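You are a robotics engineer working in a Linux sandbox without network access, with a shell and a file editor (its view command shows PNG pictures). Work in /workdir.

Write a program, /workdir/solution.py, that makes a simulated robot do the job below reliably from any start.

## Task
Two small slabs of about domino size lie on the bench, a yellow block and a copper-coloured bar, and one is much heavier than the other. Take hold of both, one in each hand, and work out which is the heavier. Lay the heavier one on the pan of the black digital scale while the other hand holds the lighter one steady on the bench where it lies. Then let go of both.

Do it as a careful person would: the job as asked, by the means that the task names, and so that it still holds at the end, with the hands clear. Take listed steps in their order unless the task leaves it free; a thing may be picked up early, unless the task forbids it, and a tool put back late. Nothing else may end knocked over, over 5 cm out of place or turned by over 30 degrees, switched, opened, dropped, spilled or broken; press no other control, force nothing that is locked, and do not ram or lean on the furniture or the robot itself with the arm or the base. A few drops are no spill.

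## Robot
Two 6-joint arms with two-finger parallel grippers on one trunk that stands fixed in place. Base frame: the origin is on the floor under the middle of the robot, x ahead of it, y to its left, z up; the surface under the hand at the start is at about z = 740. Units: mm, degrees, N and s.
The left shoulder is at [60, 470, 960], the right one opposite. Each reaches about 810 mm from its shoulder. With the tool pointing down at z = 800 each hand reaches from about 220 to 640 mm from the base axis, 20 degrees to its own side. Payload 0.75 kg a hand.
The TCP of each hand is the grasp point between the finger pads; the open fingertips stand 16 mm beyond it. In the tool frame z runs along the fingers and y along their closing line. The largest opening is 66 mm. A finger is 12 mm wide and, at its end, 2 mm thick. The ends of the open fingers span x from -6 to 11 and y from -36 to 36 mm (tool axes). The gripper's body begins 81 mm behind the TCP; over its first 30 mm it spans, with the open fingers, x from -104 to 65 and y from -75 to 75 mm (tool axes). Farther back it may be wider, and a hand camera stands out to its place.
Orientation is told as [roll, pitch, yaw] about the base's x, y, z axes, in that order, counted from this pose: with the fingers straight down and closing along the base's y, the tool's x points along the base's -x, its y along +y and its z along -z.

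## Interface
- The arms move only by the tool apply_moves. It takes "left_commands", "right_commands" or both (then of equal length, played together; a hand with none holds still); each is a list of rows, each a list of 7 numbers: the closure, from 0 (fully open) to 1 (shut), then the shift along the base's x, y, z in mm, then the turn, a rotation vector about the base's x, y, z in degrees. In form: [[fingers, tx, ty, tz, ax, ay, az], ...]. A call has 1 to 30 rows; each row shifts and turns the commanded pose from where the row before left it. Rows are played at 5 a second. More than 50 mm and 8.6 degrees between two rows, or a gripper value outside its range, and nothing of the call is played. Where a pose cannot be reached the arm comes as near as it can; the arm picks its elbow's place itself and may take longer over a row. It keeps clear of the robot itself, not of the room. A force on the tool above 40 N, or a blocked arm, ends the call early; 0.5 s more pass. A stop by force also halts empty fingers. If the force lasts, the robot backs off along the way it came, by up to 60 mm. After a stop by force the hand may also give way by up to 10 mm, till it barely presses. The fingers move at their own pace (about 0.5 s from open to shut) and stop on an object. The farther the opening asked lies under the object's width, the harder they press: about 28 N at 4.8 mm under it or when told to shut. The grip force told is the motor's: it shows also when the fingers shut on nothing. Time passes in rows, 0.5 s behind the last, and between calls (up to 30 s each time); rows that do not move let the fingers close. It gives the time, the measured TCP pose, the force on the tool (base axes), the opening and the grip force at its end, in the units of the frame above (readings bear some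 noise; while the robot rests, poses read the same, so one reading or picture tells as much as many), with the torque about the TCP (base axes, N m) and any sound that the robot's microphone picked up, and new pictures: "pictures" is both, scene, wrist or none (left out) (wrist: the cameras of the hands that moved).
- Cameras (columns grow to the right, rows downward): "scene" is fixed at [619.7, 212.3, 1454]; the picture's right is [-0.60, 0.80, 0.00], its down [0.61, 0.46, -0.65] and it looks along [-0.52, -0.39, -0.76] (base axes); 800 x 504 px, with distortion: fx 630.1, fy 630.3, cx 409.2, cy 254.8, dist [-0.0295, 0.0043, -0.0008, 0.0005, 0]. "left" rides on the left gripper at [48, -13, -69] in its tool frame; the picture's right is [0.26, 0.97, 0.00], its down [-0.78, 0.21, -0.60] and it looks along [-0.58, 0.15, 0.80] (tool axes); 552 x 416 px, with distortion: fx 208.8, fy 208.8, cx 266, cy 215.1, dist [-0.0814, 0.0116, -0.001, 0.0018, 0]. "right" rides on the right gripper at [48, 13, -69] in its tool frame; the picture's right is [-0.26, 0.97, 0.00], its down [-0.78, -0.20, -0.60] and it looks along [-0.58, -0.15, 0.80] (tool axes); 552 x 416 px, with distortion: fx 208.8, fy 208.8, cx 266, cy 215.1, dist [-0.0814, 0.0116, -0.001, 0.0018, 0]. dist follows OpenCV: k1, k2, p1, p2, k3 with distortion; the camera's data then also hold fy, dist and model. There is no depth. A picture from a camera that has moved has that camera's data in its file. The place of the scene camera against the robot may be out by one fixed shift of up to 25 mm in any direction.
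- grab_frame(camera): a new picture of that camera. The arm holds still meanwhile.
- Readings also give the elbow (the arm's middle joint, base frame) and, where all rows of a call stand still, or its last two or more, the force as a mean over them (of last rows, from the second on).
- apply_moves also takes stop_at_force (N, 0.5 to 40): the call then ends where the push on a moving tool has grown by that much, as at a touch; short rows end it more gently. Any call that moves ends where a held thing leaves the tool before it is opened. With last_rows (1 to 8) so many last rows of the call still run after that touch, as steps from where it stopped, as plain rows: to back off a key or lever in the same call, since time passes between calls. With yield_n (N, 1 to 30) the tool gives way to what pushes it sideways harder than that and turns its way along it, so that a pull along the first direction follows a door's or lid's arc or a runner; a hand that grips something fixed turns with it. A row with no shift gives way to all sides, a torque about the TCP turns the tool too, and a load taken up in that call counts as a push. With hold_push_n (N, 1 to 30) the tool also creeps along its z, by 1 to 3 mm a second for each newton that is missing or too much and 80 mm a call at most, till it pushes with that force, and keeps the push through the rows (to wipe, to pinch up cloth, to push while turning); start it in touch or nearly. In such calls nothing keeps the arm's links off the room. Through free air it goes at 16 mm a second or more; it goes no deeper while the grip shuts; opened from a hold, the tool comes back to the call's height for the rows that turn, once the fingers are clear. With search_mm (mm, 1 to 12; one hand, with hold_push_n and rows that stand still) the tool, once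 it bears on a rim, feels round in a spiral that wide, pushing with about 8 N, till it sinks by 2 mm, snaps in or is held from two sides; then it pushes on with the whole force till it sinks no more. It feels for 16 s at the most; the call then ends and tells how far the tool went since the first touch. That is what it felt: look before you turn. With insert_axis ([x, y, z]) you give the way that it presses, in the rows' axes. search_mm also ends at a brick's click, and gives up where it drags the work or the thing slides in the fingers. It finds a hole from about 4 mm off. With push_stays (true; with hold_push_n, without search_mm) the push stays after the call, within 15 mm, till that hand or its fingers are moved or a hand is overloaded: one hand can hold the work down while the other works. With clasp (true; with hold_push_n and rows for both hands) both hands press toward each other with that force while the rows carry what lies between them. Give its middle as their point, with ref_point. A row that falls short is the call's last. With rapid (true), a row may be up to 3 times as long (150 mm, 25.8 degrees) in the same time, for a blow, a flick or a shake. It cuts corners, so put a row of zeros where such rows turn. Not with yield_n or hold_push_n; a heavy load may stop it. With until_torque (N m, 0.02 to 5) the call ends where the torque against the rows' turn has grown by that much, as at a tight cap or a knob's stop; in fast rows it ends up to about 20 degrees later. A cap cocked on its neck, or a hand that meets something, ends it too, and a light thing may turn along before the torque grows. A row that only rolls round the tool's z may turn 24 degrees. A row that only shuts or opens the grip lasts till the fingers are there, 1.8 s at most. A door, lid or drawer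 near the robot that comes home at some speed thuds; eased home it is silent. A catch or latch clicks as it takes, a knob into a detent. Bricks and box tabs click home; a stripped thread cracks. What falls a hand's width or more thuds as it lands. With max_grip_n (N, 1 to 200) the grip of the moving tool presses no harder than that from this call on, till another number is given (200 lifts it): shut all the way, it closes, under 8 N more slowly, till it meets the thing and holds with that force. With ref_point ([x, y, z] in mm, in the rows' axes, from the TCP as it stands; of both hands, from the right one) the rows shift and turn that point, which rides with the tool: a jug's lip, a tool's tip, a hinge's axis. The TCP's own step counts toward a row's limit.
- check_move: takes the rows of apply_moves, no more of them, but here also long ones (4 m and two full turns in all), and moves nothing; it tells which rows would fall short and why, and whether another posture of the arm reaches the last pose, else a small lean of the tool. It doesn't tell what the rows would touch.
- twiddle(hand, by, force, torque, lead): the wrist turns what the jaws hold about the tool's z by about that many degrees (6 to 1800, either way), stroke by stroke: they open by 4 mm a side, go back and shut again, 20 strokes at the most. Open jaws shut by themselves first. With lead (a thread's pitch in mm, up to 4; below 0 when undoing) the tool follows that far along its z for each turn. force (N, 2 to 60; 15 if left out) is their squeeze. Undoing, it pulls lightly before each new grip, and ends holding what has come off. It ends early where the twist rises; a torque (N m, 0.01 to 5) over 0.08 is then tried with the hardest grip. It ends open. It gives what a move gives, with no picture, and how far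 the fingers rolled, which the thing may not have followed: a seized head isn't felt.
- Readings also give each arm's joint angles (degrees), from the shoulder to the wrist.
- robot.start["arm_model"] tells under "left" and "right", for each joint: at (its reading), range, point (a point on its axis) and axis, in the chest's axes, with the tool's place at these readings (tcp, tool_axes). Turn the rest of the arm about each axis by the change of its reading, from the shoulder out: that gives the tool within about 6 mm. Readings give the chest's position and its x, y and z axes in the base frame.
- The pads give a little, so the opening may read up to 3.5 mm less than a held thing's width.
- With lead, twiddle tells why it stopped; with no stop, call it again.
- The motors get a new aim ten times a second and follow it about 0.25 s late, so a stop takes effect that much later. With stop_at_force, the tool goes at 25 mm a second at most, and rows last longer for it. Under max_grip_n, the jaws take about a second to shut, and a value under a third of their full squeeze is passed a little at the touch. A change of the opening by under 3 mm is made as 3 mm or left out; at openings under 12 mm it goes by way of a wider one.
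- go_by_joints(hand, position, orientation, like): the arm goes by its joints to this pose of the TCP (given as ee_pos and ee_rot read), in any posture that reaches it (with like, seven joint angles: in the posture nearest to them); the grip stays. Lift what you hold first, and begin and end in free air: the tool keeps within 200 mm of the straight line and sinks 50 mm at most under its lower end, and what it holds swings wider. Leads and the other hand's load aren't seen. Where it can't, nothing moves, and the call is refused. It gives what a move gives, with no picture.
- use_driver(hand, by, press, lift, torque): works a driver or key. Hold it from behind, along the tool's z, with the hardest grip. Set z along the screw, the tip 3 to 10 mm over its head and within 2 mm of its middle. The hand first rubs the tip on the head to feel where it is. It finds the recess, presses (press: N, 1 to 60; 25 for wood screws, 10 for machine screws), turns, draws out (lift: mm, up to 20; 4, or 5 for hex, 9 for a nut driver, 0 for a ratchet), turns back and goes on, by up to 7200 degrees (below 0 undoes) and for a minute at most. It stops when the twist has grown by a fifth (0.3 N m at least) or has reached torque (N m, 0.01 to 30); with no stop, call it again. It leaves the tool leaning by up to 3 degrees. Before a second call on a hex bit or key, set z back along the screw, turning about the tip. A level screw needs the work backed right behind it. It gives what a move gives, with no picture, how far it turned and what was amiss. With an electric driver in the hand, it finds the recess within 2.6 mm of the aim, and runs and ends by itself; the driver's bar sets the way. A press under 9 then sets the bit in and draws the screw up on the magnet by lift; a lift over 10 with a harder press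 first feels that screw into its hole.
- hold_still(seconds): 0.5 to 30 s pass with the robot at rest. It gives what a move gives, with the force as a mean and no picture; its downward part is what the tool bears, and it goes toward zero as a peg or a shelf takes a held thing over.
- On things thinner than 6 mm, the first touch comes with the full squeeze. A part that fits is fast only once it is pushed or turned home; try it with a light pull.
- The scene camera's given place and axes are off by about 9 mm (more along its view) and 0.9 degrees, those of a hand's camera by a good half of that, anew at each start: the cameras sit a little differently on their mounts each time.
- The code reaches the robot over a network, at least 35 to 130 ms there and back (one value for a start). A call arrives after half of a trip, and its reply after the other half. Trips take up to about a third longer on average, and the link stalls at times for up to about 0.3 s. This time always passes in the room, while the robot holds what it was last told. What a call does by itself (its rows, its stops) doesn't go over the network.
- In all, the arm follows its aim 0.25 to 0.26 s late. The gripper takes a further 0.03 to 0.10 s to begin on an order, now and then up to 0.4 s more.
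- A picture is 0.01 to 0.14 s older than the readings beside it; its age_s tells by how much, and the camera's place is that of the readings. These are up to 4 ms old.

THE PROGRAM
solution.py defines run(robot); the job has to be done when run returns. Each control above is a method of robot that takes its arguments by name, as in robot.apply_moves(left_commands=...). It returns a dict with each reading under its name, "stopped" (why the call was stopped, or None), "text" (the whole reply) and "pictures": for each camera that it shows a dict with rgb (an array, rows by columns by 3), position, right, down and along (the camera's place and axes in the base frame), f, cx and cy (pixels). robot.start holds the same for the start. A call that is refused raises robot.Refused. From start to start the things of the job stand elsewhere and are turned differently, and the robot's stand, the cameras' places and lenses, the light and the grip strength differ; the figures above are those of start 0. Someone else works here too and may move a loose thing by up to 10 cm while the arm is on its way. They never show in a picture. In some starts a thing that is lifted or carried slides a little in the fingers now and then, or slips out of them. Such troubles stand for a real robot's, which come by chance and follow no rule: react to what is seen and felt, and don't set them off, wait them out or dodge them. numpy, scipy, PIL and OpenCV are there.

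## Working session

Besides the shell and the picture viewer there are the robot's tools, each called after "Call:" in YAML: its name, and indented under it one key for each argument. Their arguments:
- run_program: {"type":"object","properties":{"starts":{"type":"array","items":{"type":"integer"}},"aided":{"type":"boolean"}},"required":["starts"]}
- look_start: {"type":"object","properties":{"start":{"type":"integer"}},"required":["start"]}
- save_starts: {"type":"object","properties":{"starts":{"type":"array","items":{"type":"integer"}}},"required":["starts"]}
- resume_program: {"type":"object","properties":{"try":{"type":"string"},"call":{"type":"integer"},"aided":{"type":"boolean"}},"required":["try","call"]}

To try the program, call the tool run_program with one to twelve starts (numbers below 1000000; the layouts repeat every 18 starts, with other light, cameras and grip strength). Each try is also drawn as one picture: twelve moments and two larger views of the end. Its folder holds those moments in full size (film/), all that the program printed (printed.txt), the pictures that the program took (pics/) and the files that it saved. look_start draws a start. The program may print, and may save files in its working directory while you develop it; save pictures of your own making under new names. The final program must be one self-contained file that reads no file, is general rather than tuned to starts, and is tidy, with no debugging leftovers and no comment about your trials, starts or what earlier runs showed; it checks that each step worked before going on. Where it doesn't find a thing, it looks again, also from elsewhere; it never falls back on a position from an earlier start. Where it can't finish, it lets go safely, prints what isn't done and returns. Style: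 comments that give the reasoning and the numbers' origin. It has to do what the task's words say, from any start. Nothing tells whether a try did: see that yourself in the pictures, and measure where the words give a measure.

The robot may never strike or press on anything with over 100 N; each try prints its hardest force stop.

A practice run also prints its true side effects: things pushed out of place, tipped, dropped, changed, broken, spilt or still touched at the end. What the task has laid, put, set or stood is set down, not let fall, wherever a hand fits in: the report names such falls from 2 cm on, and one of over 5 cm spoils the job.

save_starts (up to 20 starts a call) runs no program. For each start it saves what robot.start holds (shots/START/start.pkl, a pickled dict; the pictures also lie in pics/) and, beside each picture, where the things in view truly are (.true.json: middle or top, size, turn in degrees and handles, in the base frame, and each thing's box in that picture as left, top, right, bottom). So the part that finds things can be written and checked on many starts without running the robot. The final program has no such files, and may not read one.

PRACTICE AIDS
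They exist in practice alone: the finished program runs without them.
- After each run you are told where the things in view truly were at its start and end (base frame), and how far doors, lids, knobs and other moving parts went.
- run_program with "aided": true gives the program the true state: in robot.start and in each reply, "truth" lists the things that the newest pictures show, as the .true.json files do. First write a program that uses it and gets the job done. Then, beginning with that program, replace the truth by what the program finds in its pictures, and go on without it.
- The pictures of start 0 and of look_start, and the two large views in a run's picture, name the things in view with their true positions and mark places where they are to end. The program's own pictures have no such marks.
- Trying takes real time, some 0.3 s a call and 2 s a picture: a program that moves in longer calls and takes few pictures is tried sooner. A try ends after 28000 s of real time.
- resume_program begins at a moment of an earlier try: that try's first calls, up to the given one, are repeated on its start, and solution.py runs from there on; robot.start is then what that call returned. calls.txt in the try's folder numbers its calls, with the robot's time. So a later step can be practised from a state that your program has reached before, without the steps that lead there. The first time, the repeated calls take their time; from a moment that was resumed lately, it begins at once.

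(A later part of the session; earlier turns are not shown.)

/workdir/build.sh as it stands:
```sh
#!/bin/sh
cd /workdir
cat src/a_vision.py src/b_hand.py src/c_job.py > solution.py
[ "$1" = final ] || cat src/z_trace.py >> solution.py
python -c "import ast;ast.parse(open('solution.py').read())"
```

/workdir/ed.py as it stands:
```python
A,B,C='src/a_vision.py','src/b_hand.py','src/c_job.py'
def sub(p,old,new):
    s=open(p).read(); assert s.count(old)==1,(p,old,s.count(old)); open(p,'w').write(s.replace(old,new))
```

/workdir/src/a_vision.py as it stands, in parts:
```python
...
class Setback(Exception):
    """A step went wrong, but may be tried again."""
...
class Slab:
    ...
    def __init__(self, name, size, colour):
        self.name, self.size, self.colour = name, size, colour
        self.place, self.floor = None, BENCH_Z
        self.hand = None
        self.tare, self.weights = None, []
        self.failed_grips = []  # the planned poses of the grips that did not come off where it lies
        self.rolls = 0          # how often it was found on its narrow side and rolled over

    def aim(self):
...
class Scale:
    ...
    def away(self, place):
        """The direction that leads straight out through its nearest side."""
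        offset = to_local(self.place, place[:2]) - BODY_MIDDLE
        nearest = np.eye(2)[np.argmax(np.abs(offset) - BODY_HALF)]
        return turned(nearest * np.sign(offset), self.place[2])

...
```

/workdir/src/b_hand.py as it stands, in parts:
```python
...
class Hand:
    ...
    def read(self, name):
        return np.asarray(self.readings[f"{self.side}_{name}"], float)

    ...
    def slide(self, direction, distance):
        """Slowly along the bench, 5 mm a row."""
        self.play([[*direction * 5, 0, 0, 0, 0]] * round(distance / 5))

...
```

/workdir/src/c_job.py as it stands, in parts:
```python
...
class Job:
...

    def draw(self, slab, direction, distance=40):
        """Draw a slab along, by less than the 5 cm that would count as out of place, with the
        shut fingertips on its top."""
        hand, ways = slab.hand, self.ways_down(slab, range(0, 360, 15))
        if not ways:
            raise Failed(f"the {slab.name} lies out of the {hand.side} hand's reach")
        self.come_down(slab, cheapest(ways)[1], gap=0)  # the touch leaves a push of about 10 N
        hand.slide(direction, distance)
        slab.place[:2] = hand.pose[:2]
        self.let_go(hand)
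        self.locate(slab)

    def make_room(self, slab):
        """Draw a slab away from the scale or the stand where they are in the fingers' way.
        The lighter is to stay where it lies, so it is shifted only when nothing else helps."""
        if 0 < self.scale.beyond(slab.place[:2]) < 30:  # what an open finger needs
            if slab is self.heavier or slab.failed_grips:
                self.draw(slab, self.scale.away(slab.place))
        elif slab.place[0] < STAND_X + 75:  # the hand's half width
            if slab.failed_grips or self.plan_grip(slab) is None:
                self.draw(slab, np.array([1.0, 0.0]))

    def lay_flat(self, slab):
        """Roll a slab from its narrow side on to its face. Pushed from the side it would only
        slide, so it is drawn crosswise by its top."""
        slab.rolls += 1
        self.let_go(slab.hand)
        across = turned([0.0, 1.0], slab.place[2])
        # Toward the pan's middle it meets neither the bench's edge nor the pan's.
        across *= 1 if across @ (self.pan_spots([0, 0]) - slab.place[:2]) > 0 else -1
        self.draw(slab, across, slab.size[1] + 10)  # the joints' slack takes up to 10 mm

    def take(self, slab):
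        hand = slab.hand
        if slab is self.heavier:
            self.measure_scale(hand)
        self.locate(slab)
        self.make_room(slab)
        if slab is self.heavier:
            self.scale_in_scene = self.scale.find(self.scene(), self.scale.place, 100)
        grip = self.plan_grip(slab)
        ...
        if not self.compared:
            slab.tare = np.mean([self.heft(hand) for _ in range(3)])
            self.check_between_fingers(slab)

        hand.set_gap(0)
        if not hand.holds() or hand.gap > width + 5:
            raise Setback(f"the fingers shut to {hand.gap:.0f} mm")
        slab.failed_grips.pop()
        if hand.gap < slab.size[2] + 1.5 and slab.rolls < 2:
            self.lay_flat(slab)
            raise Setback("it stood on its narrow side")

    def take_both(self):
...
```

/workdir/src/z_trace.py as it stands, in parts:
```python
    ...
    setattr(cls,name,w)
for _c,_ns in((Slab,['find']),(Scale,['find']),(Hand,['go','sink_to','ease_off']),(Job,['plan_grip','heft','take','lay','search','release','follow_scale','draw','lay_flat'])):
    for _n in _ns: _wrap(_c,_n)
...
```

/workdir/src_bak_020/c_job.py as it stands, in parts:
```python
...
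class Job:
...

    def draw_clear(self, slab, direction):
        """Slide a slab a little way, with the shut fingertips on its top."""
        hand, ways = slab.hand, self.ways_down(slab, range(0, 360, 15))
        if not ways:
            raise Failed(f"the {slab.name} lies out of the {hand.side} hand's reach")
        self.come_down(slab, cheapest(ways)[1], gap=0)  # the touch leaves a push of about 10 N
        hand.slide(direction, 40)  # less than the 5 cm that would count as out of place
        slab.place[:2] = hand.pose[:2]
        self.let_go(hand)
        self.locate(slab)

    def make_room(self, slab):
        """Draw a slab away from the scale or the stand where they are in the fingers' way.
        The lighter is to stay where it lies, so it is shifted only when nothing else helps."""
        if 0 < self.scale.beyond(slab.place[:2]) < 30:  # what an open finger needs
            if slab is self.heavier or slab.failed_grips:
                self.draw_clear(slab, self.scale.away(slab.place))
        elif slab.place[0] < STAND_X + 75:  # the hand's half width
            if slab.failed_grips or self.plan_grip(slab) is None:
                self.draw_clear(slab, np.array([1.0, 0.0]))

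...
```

```bash
cd /workdir && python - <<'E'
from ed import *
import re
s=open(C).read()
i=s.index('    def lay_flat(self, slab):'); j=s.index('    def take(self, slab):')
open(C,'w').write(s[:i]+s[j:])
sub(C,'''        if hand.gap < slab.size[2] + 1.5 and slab.rolls < 2:
            self.lay_flat(slab)
            raise Setback("it stood on its narrow side")
''','')
sub(A,'        self.rolls = 0          # how often it was found on its narrow side and rolled over\n','')
sub(C,'''    def draw(self, slab, direction, distance=40):
        """Draw a slab along, by less than the 5 cm that would count as out of place, with the
        shut fingertips on its top."""''','''    def draw_clear(self, slab, direction):
        """Slide a slab a little way, with the shut fingertips on its top."""''')
sub(C,'''        hand.slide(direction, distance)
''','''        hand.slide(direction, 40)  # less than the 5 cm that would count as out of place
''')
sub(C,'self.draw(slab, self.scale.away(slab.place))','self.draw_clear(slab, self.scale.away(slab.place))')
sub(C,'self.draw(slab, np.array([1.0, 0.0]))','self.draw_clear(slab, np.array([1.0, 0.0]))')
E
sed -i "s/'draw','lay_flat'/'draw_clear'/" src/z_trace.py; ./build.sh final && awk 'length>100' solution.py; wc -l solution.py; python -m pyflakes solution.py 2>&1 | head; grep -n -i "trace\|TEST\|open(" solution.py; diff <(cat src_bak_014/a_vision.py src_bak_014/b_hand.py src_bak_014/c_job.py) solution.py | head -220; cp solution.py sol_clean_022.py
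```

```text
1121 solution.py
python3.13: No module named pyflakes
21c21
< ZONE = ((190, 620), (-500, 500))  # x and y of the bench that the hands can reach
---
> ZONE = ((160, 620), (-500, 500))  # x and y of the bench that the hands can reach
52,53c52,53
< # spans it: fingers, their rail, the bracket ahead, the camera behind, and last the wrist.
< HAND_BALLS = np.array([[0, 0, -5, 30], [0, -25, -50, 32], [0, 25, -50, 32],
---
> # spans it: open fingers, their rail, the bracket ahead, the camera behind, and last the wrist.
> HAND_BALLS = np.array([[0, -33, 8, 19], [0, 33, 8, 19], [-3, -38, -35, 34], [-3, 38, -35, 34],
56a57
> NEAREST_X = STAND_X + 25         # the arm keeps even fingers that lean in 15 to 25 mm off it
289c290,298
<         self.failed_grips = []  # the planned poses of the grips that did not come off
---
>         self.failed_grips = []  # the planned poses of the grips that did not come off where it lies
> 
>     def aim(self):
>         """The place for the fingertips: its middle or, close by the stand, its outer part."""
>         outward, most = turned([1.0, 0.0], wrap(self.place[2], 180)), self.size[0] / 2 - 8
>         if outward[0] < 0.5:  # it lies along the stand
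>             outward, most = np.array([1.0, 0.0]), self.size[1] / 2 - 1
>         needed = (NEAREST_X - self.place[0]) / outward[0]
>         return self.place + np.r_[outward * np.clip(needed, 0, most), 0]
586a596,604
>     def float_at(self, height):
>         """Rise, and take back half the slack, by which a sideways move would make it spring up."""
>         self.rise_to(height)
>         self.shift_up(-self.stroke[1] / 2)
> 
>     def slide(self, direction, distance):
>         """Slowly along the bench, 5 mm a row."""
>         self.play([[*direction * 5, 0, 0, 0, 0]] * round(distance / 5))
> 
629a648,651
> def cheapest(options):
>     return min(options, key=lambda option: option[0])
> 
> 
695a718,720
>         # The line of sight has to pass the stand's edge by a slab's half length.
>         passing = target[0] + sight[:, 0] / sight[:, 2] * (STAND_Z - target[2])
>         cost += np.minimum(excess(passing, STAND_X + 40, STAND_X + 25), 20)
712,720c737,742
<     def plan_grip(self, slab, quarters=range(4)):
<         """Choose the pose to take a slab in, and the size that it then has between the fingers.
<         The hand may be turned by so many quarter turns against the slab's length."""
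<         hand, carrier = slab.hand, self.heavier.hand
<         tip = np.r_[slab.place[:2], slab.floor]
<         options = []
<         for quarter, pitch in itertools.product(quarters, range(0, 36, 5)):
<             pose = hand.pose_at(tip, slab.place[2] + 90 * quarter, pitch)
<             width = slab.size[1 - quarter % 2]
---
>     def ways_down(self, slab, turns):
>         """[(cost, pose, turn), ...] of coming down on a slab, turned so against its length."""
>         hand, ways = slab.hand, []
>         # Beyond these pitches the hand's body comes within 40 mm of the bench.
>         for turn, pitch in itertools.product(turns, range(-25, 36, 5)):
>             pose = hand.pose_at([*slab.aim()[:2], slab.floor], slab.place[2] + turn, pitch)
723,727c745,763
<             cost += (pitch / 35) ** 2 + 1.5 * (quarter % 2)  # upright and by its sides is safest
<             for failed in slab.failed_grips:  # unless the slab has moved since, try another way
<                 if apart(pose, failed) < 25:
<                     cost += abs(wrap(pose[3] - failed[3], 180)) < 30
<                     cost += np.linalg.norm((pose - failed)[3:]) < 12
---
>             # Upright is safest. Leaning back puts the bracket low, and is only for want of room.
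>             cost += (pitch / 35) ** 2 + 2 * (pitch < 0)
>             if cost < 100:
>                 ways.append((cost, pose, turn))
>         return ways
> 
>     def plan_grip(self, slab):
>         """The best pose to take a slab in and its size between the fingers then; or None."""
>         hand, carrier = slab.hand, self.heavier.hand
>         options = []
>         for cost, pose, turn in self.ways_down(slab, (0, 90, 180, 270)):
>             by_its_ends = turn % 180 > 0
>             if by_its_ends and abs(to_local(slab.place, pose[:2])[0]) > 3:
>                 continue
>             width = slab.size[0 if by_its_ends else 1]
>             cost += 1.5 * by_its_ends
>             for failed in slab.failed_grips:  # try another way than before
>                 cost += abs(wrap(pose[3] - failed[3], 180)) < 30
>                 cost += np.linalg.norm((pose - failed)[3:]) < 12
730c766
<                 cost += self.plan_laying(hand, pitch)[1]
---
>                 cost += self.plan_laying(hand, pose[4])[1]
738,742c774,776
<             options.append((cost, pose, width))
<         cost, pose, width = min(options, key=lambda option: option[0])
<         if cost > 100:
<             raise Failed(f"the {hand.side} hand has no way to take the {slab.name} for the job")
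<         return pose, width
---
>             if cost < 100:
>                 options.append((cost, pose, width))
>         return cheapest(options)[1:] if options else None
784a819
>         slab.failed_grips = [pose for pose in slab.failed_grips if apart(pose, slab.aim()) < 25]
842c877
<         along, across = to_local(slab.hand.pose[[0, 1, 3]], slab.place[:2])
---
>         along, across = to_local(slab.hand.pose[[0, 1, 3]], slab.aim()[:2])
847c882
<         """Bring the fingers, this far open, down at the slab's middle until they touch."""
---
>         """Bring the fingers, this far open, down on the slab until they touch."""
850a886,887
>         if gap == 0:
>             top = max(top, slab.floor + slab.size[2])
854a892
>             last_yaw = slab.place[2]
856,857c894,895
<             pose[:2] = slab.place[:2]
<             pose[3] += wrap(slab.place[2] - pose[3], 90)
---
>             pose[:2] = slab.aim()[:2]
>             pose[3] += wrap(slab.place[2] - last_yaw, 180)
866,871c904,910
<     def draw_clear(self, slab):
<         """Slide a slab away from the scale's side, with the shut fingertips on its top."""
<         hand = slab.hand
<         self.come_down(slab, self.plan_grip(slab, quarters=(0, 2))[0], gap=0)
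<         hand.ease_off(hand.friction + 4)
<         hand.play([[*self.scale.away(slab.place) * 5, 0, 0, 0, 0]] * 9)
---
>     def draw_clear(self, slab, direction):
>         """Slide a slab a little way, with the shut fingertips on its top."""
>         hand, ways = slab.hand, self.ways_down(slab, range(0, 360, 15))
>         if not ways:
>             raise Failed(f"the {slab.name} lies out of the {hand.side} hand's reach")
>         self.come_down(slab, cheapest(ways)[1], gap=0)  # the touch leaves a push of about 10 N
>         hand.slide(direction, 40)  # less than the 5 cm that would count as out of place
875a915,924
>     def make_room(self, slab):
>         """Draw a slab away from the scale or the stand where they are in the fingers' way.
>         The lighter is to stay where it lies, so it is shifted only when nothing else helps."""
>         if 0 < self.scale.beyond(slab.place[:2]) < 30:  # what an open finger needs
>             if slab is self.heavier or slab.failed_grips:
>                 self.draw_clear(slab, self.scale.away(slab.place))
>         elif slab.place[0] < STAND_X + 75:  # the hand's half width
>             if slab.failed_grips or self.plan_grip(slab) is None:
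>                 self.draw_clear(slab, np.array([1.0, 0.0]))
> 
881,885c930
<         # An open finger needs 30 mm from the slab's middle. The lighter is to stay where it
<         # lies, so it is shifted only once a grip has failed.
<         hemmed_in = 0 < self.scale.beyond(slab.place[:2]) < 30
<         if hemmed_in and (slab is self.heavier or slab.failed_grips):
<             self.draw_clear(slab)
---
>         self.make_room(slab)
888c933,936
<         pose, width = self.plan_grip(slab)
---
>         grip = self.plan_grip(slab)
>         if grip is None:
>             raise Setback(f"the {hand.side} hand has no way to take it for the job")
>         pose, width = grip
1003,1004c1051
<         hand.rise_to(height)
<         hand.shift_up(-hand.stroke[1] / 2)  # else it springs up by the slack as it starts sideways
---
>         hand.float_at(height)
```

Call:
run_program:
  starts: [306,400,401,402,403,404,405,406,407,408]

```text
start 306: the program ran to its end; ended at 260 s after 244 calls; force stops 0; side effects: none; picture: runs/022_start306/film.png
truly, at the start (base frame, mm): beeswax block middle [348.0, 80.0, 747.0], turned -139.0 degrees; copper ingot middle [275.0, -339.0, 744.0], turned 16.0 degrees; kitchen scale pan top [408.0, -106.0, 758.0], turned -90.0 degrees; water bottle middle [588.0, -443.0, 899.0], turned 90.0 degrees; kitchen scale middle [390.0, -106.0, 749.0], turned -90.0 degrees; kitchen scale tare button middle [304.0, -161.0, 759.0], slid to -0.0 (shut 0.0, open 2.0); long plastic wrapper middle [605.0, -263.0, 743.0], its own corners [[644.0, -413.0, 746.0], [588.0, -110.0, 740.0], [563.0, -114.0, 742.0], [619.0, -416.0, 740.0]], 100% lying open; brass filigree ornament middle [647.0, -240.0, 749.0], turned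 82.0 degrees; flat file middle [678.0, -386.0, 748.0], turned 90.0 degrees; red and yellow snack bag middle [663.0, -81.0, 753.0]; desk lamp middle [609.0, 384.0, 968.0], turned 90.0 degrees; black pin vice middle [670.0, -479.0, 752.0], turned 90.0 degrees; striped tissue pack middle [743.0, -9.0, 768.0]; steel parts cup middle [720.0, 214.0, 758.0], turned 90.0 degrees; borax bag middle [729.0, -226.0, 745.0]; part stripped red wire middle [744.0, -436.0, 742.0], turned 90.0 degrees
truly, at the end (base frame, mm): beeswax block middle [349.0, 79.0, 747.0], turned -139.0 degrees; copper ingot middle [410.0, -98.0, 762.0], turned 151.0 degrees; kitchen scale pan top [408.0, -106.0, 758.0], turned -90.0 degrees; kitchen scale tare button middle [304.0, -161.0, 759.0], slid to -0.0 (shut 0.0, open 2.0); desk lamp middle [609.0, 384.0, 968.0], turned 90.0 degrees; lid middle [588.0, -443.0, 1053.0], turned 90.0 degrees; water bottle middle [588.0, -443.0, 899.0], turned 90.0 degrees; kitchen scale middle [390.0, -106.0, 749.0], turned -90.0 degrees; long plastic wrapper middle [605.0, -263.0, 743.0], its own corners [[644.0, -413.0, 746.0], [588.0, -110.0, 740.0], [563.0, -114.0, 742.0], [619.0, -416.0, 740.0]], 100% lying open; brass filigree ornament middle [647.0, -240.0, 749.0], turned 82.0 degrees
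truly, parts that move: kitchen scale tare button slides from 0 (shut) to 2 (open) mm: -0 at the start, -0 to -0 on the way, -0 at the end; desk lamp switch slides from 0 (shut) to 2 (open) mm: -0 at the start, -0 to -0 on the way, -0 at the end
hefted: copper bar 0.50 N, yellow block -0.00 N
done: the copper bar lies on the scale

start 400: the program ran to its end; ended at 239 s after 238 calls; force stops 0; side effects: none; picture: runs/022_start400/film.png
truly, at the start (base frame, mm): beeswax block middle [405.0, 246.0, 747.0], turned 109.0 degrees; copper ingot middle [310.0, -253.0, 744.0], turned -78.0 degrees; kitchen scale pan top [488.0, -50.0, 758.0], turned -90.0 degrees; kitchen scale tare button middle [384.0, -105.0, 759.0], slid to -0.0 (shut 0.0, open 2.0); kitchen scale middle [470.0, -50.0, 749.0], turned -90.0 degrees; lid middle [738.0, -443.0, 1053.0], turned 90.0 degrees
truly, at the end (base frame, mm): beeswax block middle [405.0, 245.0, 747.0], turned 108.0 degrees; copper ingot middle [490.0, -45.0, 762.0], turned -115.0 degrees; kitchen scale pan top [488.0, -50.0, 758.0], turned -90.0 degrees; kitchen scale tare button middle [384.0, -105.0, 759.0], slid to -0.0 (shut 0.0, open 2.0); desk lamp middle [689.0, 440.0, 968.0], turned 90.0 degrees; kitchen scale middle [470.0, -50.0, 749.0], turned -90.0 degrees
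truly, parts that move: kitchen scale tare button slides from 0 (shut) to 2 (open) mm: -0 at the start, -0 to -0 on the way, -0 at the end; desk lamp switch slides from 0 (shut) to 2 (open) mm: -0 at the start, -0 to -0 on the way, -0 at the end
hefted: copper bar 0.76 N, yellow block 0.18 N
done: the copper bar lies on the scale

start 401: the program ran to its end; ended at 292 s after 293 calls; force stops 0; side effects: none; picture: runs/022_start401/film.png
truly, at the start (base frame, mm): beeswax block middle [358.0, 94.0, 747.0], turned 88.0 degrees; copper ingot middle [297.0, -305.0, 744.0], turned 61.0 degrees; kitchen scale pan top [408.0, -153.0, 758.0], turned -90.0 degrees; kitchen scale tare button middle [304.0, -208.0, 759.0], slid to -0.0 (shut 0.0, open 2.0); kitchen scale middle [390.0, -153.0, 749.0], turned -90.0 degrees; water bottle middle [588.0, -393.0, 899.0], turned 90.0 degrees; long plastic wrapper middle [605.0, -213.0, 743.0], its own corners [[644.0, -363.0, 746.0], [588.0, -60.0, 740.0], [563.0, -64.0, 742.0], [619.0, -366.0, 740.0]], 100% lying open; brass filigree ornament middle [647.0, -190.0, 749.0], turned 82.0 degrees; desk lamp middle [609.0, 337.0, 968.0], turned 90.0 degrees; flat file middle [678.0, -336.0, 748.0], turned 90.0 degrees; black pin vice middle [670.0, -429.0, 752.0], turned 90.0 degrees; red and yellow snack bag middle [663.0, -31.0, 753.0]
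truly, at the end (base frame, mm): beeswax block middle [356.0, 93.0, 747.0], turned 86.0 degrees; copper ingot middle [413.0, -148.0, 762.0], turned 58.0 degrees; kitchen scale pan top [408.0, -153.0, 758.0], turned -90.0 degrees; kitchen scale tare button middle [304.0, -208.0, 759.0], slid to -0.0 (shut 0.0, open 2.0); lid middle [588.0, -393.0, 1053.0], turned 90.0 degrees; water bottle middle [588.0, -393.0, 899.0], turned 90.0 degrees; kitchen scale middle [390.0, -153.0, 749.0], turned -90.0 degrees; long plastic wrapper middle [605.0, -213.0, 743.0], its own corners [[644.0, -363.0, 746.0], [588.0, -60.0, 740.0], [563.0, -64.0, 742.0], [619.0, -366.0, 740.0]], 100% lying open
truly, parts that move: kitchen scale tare button slides from 0 (shut) to 2 (open) mm: -0 at the start, -0 to -0 on the way, -0 at the end; desk lamp switch slides from 0 (shut) to 2 (open) mm: -0 at the start, -0 to -0 on the way, -0 at the end
hefted: copper bar 0.39 N, yellow block 0.23 N
done: the copper bar lies on the scale

start 402: the program ran to its end; ended at 280 s after 298 calls; force stops 0; side effects: none; picture: runs/022_start402/film.png
truly, at the start (base frame, mm): beeswax block middle [300.0, 241.0, 747.0], turned 96.0 degrees; copper ingot middle [365.0, -192.0, 744.0], turned 79.0 degrees; kitchen scale pan top [390.0, 0.0, 758.0], turned -90.0 degrees; kitchen scale tare button middle [286.0, -55.0, 759.0], slid to -0.0 (shut 0.0, open 2.0); kitchen scale middle [372.0, 0.0, 749.0], turned -90.0 degrees; desk lamp middle [591.0, 490.0, 968.0], turned 90.0 degrees; steel parts cup middle [702.0, 320.0, 758.0], turned 90.0 degrees; desk lamp switch middle [519.0, 537.0, 762.0], slid to -0.0 (shut 0.0, open 2.0); long plastic wrapper middle [655.0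, -213.0, 743.0], its own corners [[694.0, -363.0, 746.0], [638.0, -60.0, 740.0], [613.0, -64.0, 742.0], [669.0, -366.0, 740.0]], 100% lying open; lid middle [638.0, -393.0, 1053.0], turned 90.0 degrees; water bottle middle [638.0, -393.0, 899.0], turned 90.0 degrees; red and yellow snack bag middle [713.0, -31.0, 753.0]; brass filigree ornament middle [697.0, -190.0, 749.0], turned 82.0 degrees
truly, at the end (base frame, mm): beeswax block middle [298.0, 240.0, 747.0], turned 95.0 degrees; copper ingot middle [399.0, 9.0, 762.0], turned 64.0 degrees; kitchen scale pan top [390.0, 0.0, 758.0], turned -90.0 degrees; desk lamp middle [591.0, 490.0, 968.0], turned 90.0 degrees; lid middle [638.0, -393.0, 1053.0], turned 90.0 degrees; kitchen scale tare button middle [286.0, -55.0, 759.0], slid to -0.0 (shut 0.0, open 2.0); water bottle middle [638.0, -393.0, 899.0], turned 90.0 degrees; desk lamp switch middle [519.0, 537.0, 762.0], slid to -0.0 (shut 0.0, open 2.0); kitchen scale middle [372.0, 0.0, 749.0], turned -90.0 degrees
truly, parts that move: kitchen scale tare button slides from 0 (shut) to 2 (open) mm: -0 at the start, -0 to -0 on the way, -0 at the end; desk lamp switch slides from 0 (shut) to 2 (open) mm: -0 at the start, -0 to -0 on the way, -0 at the end
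copper bar: it is no longer seen where it lay
hefted: copper bar 0.87 N, yellow block -0.01 N
done: the copper bar lies on the scale

start 403: the program ran to its end; ended at 255 s after 262 calls; force stops 0; side effects: none; picture: runs/022_start403/film.png
truly, at the start (base frame, mm): beeswax block middle [399.0, 5.0, 747.0], turned 53.0 degrees; copper ingot middle [279.0, -321.0, 744.0], turned 30.0 degrees; kitchen scale pan top [408.0, -122.0, 758.0], turned -90.0 degrees; kitchen scale tare button middle [304.0, -177.0, 759.0], slid to -0.0 (shut 0.0, open 2.0); water bottle middle [588.0, -393.0, 899.0], turned 90.0 degrees; kitchen scale middle [390.0, -122.0, 749.0], turned -90.0 degrees; long plastic wrapper middle [605.0, -213.0, 743.0], its own corners [[644.0, -363.0, 746.0], [588.0, -60.0, 740.0], [563.0, -64.0, 742.0], [619.0, -366.0, 740.0]], 100% lying open; brass filigree ornament middle [647.0, -190.0, 749.0], turned 82.0 degrees; black pin vice middle [670.0, -429.0, 752.0], turned 90.0 degrees; flat file middle [678.0, -336.0, 748.0], turned 90.0 degrees
truly, at the end (base frame, mm): beeswax block middle [398.0, 5.0, 747.0], turned 54.0 degrees; copper ingot middle [406.0, -153.0, 762.0], turned -56.0 degrees; kitchen scale pan top [408.0, -122.0, 758.0], turned -90.0 degrees; lid middle [588.0, -393.0, 1053.0], turned 90.0 degrees; kitchen scale tare button middle [304.0, -177.0, 759.0], slid to -0.0 (shut 0.0, open 2.0); desk lamp middle [609.0, 368.0, 968.0], turned 90.0 degrees; water bottle middle [588.0, -393.0, 899.0], turned 90.0 degrees; kitchen scale middle [390.0, -122.0, 749.0], turned -90.0 degrees; long plastic wrapper middle [605.0, -213.0, 743.0], its own corners [[644.0, -363.0, 746.0], [588.0, -60.0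, 740.0], [563.0, -64.0, 742.0], [619.0, -366.0, 740.0]], 100% lying open
truly, parts that move: kitchen scale tare button slides from 0 (shut) to 2 (open) mm: -0 at the start, -0 to -0 on the way, -0 at the end; desk lamp switch slides from 0 (shut) to 2 (open) mm: -0 at the start, -0 to -0 on the way, -0 at the end
hefted: copper bar 0.68 N, yellow block 0.29 N
done: the copper bar lies on the scale

start 404: the program ran to its end; ended at 246 s after 256 calls; force stops 0; side effects: none; picture: runs/022_start404/film.png
truly, at the start (base frame, mm): beeswax block middle [301.0, 179.0, 747.0], turned 145.0 degrees; copper ingot middle [297.0, -227.0, 744.0], turned 51.0 degrees; kitchen scale pan top [458.0, -42.0, 758.0], turned -90.0 degrees; kitchen scale tare button middle [354.0, -97.0, 759.0], slid to -0.0 (shut 0.0, open 2.0); kitchen scale middle [440.0, -42.0, 749.0], turned -90.0 degrees; water bottle middle [638.0, -343.0, 899.0], turned 90.0 degrees; long plastic wrapper middle [655.0, -163.0, 743.0], its own corners [[694.0, -312.0, 746.0], [638.0, -9.0, 740.0], [613.0, -13.0, 742.0], [669.0, -316.0, 740.0]], 100% lying open; desk lamp middle [659.0, 448.0, 968.0], turned 90.0 degrees; red and yellow snack bag middle [713.0, 19.0, 753.0]; brass filigree ornament middle [697.0, -140.0, 749.0], turned 82.0 degrees; flat file middle [728.0, -286.0, 748.0], turned 90.0 degrees; striped tissue pack middle [793.0, 91.0, 768.0]
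truly, at the end (base frame, mm): beeswax block middle [300.0, 179.0, 747.0], turned 146.0 degrees; copper ingot middle [430.0, -62.0, 762.0], turned 50.0 degrees; kitchen scale pan top [458.0, -42.0, 758.0], turned -90.0 degrees; lid middle [638.0, -343.0, 1053.0], turned 90.0 degrees; kitchen scale tare button middle [354.0, -97.0, 759.0], slid to -0.0 (shut 0.0, open 2.0); water bottle middle [638.0, -343.0, 899.0], turned 90.0 degrees; desk lamp middle [659.0, 448.0, 968.0], turned 90.0 degrees; kitchen scale middle [440.0, -42.0, 749.0], turned -90.0 degrees
truly, parts that move: kitchen scale tare button slides from 0 (shut) to 2 (open) mm: -0 at the start, -0 to -0 on the way, -0 at the end; desk lamp switch slides from 0 (shut) to 2 (open) mm: -0 at the start, -0 to -0 on the way, -0 at the end
hefted: copper bar 0.58 N, yellow block 0.12 N
done: the copper bar lies on the scale

start 405: the program ran to its end; ended at 304 s after 301 calls; force stops 0; side effects: none; picture: runs/022_start405/film.png
truly, at the start (base frame, mm): beeswax block middle [460.0, 216.0, 747.0], turned 54.0 degrees; copper ingot middle [334.0, -89.0, 744.0], turned -33.0 degrees; kitchen scale pan top [508.0, 46.0, 758.0], turned -90.0 degrees; kitchen scale tare button middle [404.0, -9.0, 759.0], slid to -0.0 (shut 0.0, open 2.0); kitchen scale middle [490.0, 46.0, 749.0], turned -90.0 degrees
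truly, at the end (base frame, mm): beeswax block middle [460.0, 216.0, 747.0], turned 54.0 degrees; copper ingot middle [480.0, 23.0, 762.0], turned 50.0 degrees; kitchen scale pan top [508.0, 46.0, 758.0], turned -90.0 degrees; lid middle [688.0, -393.0, 1053.0], turned 90.0 degrees; water bottle middle [688.0, -393.0, 899.0], turned 90.0 degrees; kitchen scale tare button middle [404.0, -9.0, 759.0], slid to -0.0 (shut 0.0, open 2.0); kitchen scale middle [490.0, 46.0, 749.0], turned -90.0 degrees; desk lamp middle [709.0, 536.0, 968.0], turned 90.0 degrees
truly, parts that move: kitchen scale tare button slides from 0 (shut) to 2 (open) mm: -0 at the start, -0 to -0 on the way, -0 at the end
copper bar: it is no longer seen where it lay
hefted: copper bar 0.83 N, yellow block 0.20 N
done: the copper bar lies on the scale

start 406: the program ran to its end; ended at 258 s after 246 calls; force stops 0; side effects: none; picture: runs/022_start406/film.png
truly, at the start (base frame, mm): beeswax block middle [297.0, 134.0, 747.0], turned 16.0 degrees; copper ingot middle [407.0, -282.0, 744.0], turned 29.0 degrees; kitchen scale pan top [408.0, -35.0, 758.0], turned -90.0 degrees; lid middle [588.0, -393.0, 1053.0], turned 90.0 degrees; kitchen scale middle [390.0, -35.0, 749.0], turned -90.0 degrees; kitchen scale tare button middle [304.0, -90.0, 759.0], slid to -0.0 (shut 0.0, open 2.0); water bottle middle [588.0, -393.0, 899.0], turned 90.0 degrees; long plastic wrapper middle [605.0, -213.0, 743.0], its own corners [[644.0, -363.0, 746.0], [588.0, -60.0, 740.0], [563.0, -64.0, 742.0], [619.0, -366.0, 740.0]], 100% lying open; brass filigree ornament middle [647.0, -190.0, 749.0], turned 82.0 degrees; desk lamp middle [609.0, 455.0, 968.0], turned 90.0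 degrees; red and yellow snack bag middle [663.0, -31.0, 753.0]; flat file middle [678.0, -336.0, 748.0], turned 90.0 degrees
truly, at the end (base frame, mm): beeswax block middle [299.0, 131.0, 747.0], turned 17.0 degrees; copper ingot middle [412.0, -36.0, 762.0], turned 67.0 degrees; kitchen scale pan top [408.0, -35.0, 758.0], turned -90.0 degrees; lid middle [588.0, -393.0, 1053.0], turned 90.0 degrees; water bottle middle [588.0, -393.0, 899.0], turned 90.0 degrees; desk lamp middle [609.0, 455.0, 968.0], turned 90.0 degrees; kitchen scale tare button middle [304.0, -90.0, 759.0], slid to -0.0 (shut 0.0, open 2.0); desk lamp switch middle [537.0, 502.0, 762.0], slid to -0.0 (shut 0.0, open 2.0); kitchen scale middle [390.0, -35.0, 749.0], turned -90.0 degrees; long plastic wrapper middle [605.0, -213.0, 743.0], its own corners [[644.0, -363.0, 746.0], [588.0, -60.0, 740.0], [563.0, -64.0, 742.0], [619.0, -366.0, 740.0]], 100% lying open
truly, parts that move: kitchen scale tare button slides from 0 (shut) to 2 (open) mm: -0 at the start, -0 to -0 on the way, -0 at the end; desk lamp switch slides from 0 (shut) to 2 (open) mm: -0 at the start, -0 to -0 on the way, -0 at the end; soldering tweezers leaf turns from 0 (shut) to 2 (open) degrees: -0 at the start, -0 to -0 on the way, -0 at the end
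hefted: copper bar 0.69 N, yellow block 0.19 N
done: the copper bar lies on the scale

start 407: the program ran to its end; ended at 241 s after 233 calls; force stops 0; side effects: none; picture: runs/022_start407/film.png
truly, at the start (base frame, mm): beeswax block middle [469.0, 279.0, 747.0], turned -84.0 degrees; copper ingot middle [333.0, -135.0, 744.0], turned 41.0 degrees; kitchen scale pan top [424.0, 50.0, 758.0], turned -90.0 degrees; kitchen scale tare button middle [320.0, -5.0, 759.0], slid to -0.0 (shut 0.0, open 2.0); kitchen scale middle [406.0, 50.0, 749.0], turned -90.0 degrees; desk lamp middle [625.0, 540.0, 968.0], turned 90.0 degrees; long plastic wrapper middle [655.0, -163.0, 743.0], its own corners [[694.0, -312.0, 746.0], [638.0, -9.0, 740.0], [613.0, -13.0, 742.0], [669.0, -316.0, 740.0]], 100% lying open
truly, at the end (base frame, mm): beeswax block middle [466.0, 279.0, 747.0], turned -84.0 degrees; copper ingot middle [391.0, 24.0, 762.0], turned 57.0 degrees; kitchen scale pan top [424.0, 50.0, 758.0], turned -90.0 degrees; lid middle [638.0, -343.0, 1053.0], turned 90.0 degrees; water bottle middle [638.0, -343.0, 899.0], turned 90.0 degrees; desk lamp middle [625.0, 540.0, 968.0], turned 90.0 degrees; kitchen scale middle [406.0, 50.0, 749.0], turned -90.0 degrees; kitchen scale tare button middle [320.0, -5.0, 759.0], slid to -0.0 (shut 0.0, open 2.0)
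truly, parts that move: kitchen scale tare button slides from 0 (shut) to 2 (open) mm: -0 at the start, -0 to -0 on the way, -0 at the end; torch gas knob turns from 0 (shut) to 120 (open) degrees: 0 at the start, 0 to 0 on the way, 0 at the end
hefted: copper bar 0.75 N, yellow block 0.21 N
done: the copper bar lies on the scale

start 408: the program ran to its end; ended at 381 s after 367 calls; force stops 0; side effects: none; picture: runs/022_start408/film.png
truly, at the start (base frame, mm): beeswax block middle [374.0, 53.0, 747.0], turned -106.0 degrees; copper ingot middle [278.0, -245.0, 744.0], turned -104.0 degrees; kitchen scale pan top [408.0, -97.0, 758.0], turned -90.0 degrees; water bottle middle [588.0, -393.0, 899.0], turned 90.0 degrees; lid middle [588.0, -393.0, 1053.0], turned 90.0 degrees; kitchen scale tare button middle [304.0, -152.0, 759.0], slid to -0.0 (shut 0.0, open 2.0); kitchen scale middle [390.0, -97.0, 749.0], turned -90.0 degrees; long plastic wrapper middle [605.0, -213.0, 743.0], its own corners [[644.0, -363.0, 746.0], [588.0, -60.0, 740.0], [563.0, -64.0, 742.0], [619.0, -366.0, 740.0]], 100% lying open; brass filigree ornament middle [647.0, -190.0, 749.0], turned 82.0 degrees; flat file middle [678.0, -336.0, 748.0], turned 90.0 degrees; black pin vice middle [670.0, -429.0, 752.0], turned 90.0 degrees; part stripped red wire middle [744.0, -386.0, 742.0], turned 90.0 degrees; borax bag middle [729.0, -176.0, 745.0]; red and yellow snack bag middle [663.0, -31.0, 753.0]; desk lamp middle [609.0, 393.0, 968.0], turned 90.0 degrees; brass rod middle [798.0, -321.0, 741.0], turned 90.0 degrees
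truly, at the end (base frame, mm): beeswax block middle [371.0, 56.0, 747.0], turned -107.0 degrees; copper ingot middle [409.0, -121.0, 762.0], turned -28.0 degrees; kitchen scale pan top [408.0, -97.0, 758.0], turned -90.0 degrees; lid middle [588.0, -393.0, 1053.0], turned 90.0 degrees; kitchen scale tare button middle [304.0, -152.0, 759.0], slid to -0.0 (shut 0.0, open 2.0); desk lamp middle [609.0, 393.0, 968.0], turned 90.0 degrees; water bottle middle [588.0, -393.0, 899.0], turned 90.0 degrees; desk lamp switch middle [537.0, 440.0, 762.0], slid to -0.0 (shut 0.0, open 2.0); kitchen scale middle [390.0, -97.0, 749.0], turned -90.0 degrees; long plastic wrapper middle [605.0, -213.0, 743.0], its own corners [[644.0, -363.0, 746.0], [588.0, -60.0, 740.0], [563.0, -64.0, 742.0], [619.0, -366.0, 740.0]], 100% lying open
truly, parts that move: kitchen scale tare button slides from 0 (shut) to 2 (open) mm: -0 at the start, -0 to -0 on the way, -0 at the end; desk lamp switch slides from 0 (shut) to 2 (open) mm: -0 at the start, -0 to -0 on the way, -0 at the end
yellow block: it has slid down in the fingers
hefted: copper bar 0.68 N, yellow block 0.35 N
done: the copper bar lies on the scale
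```

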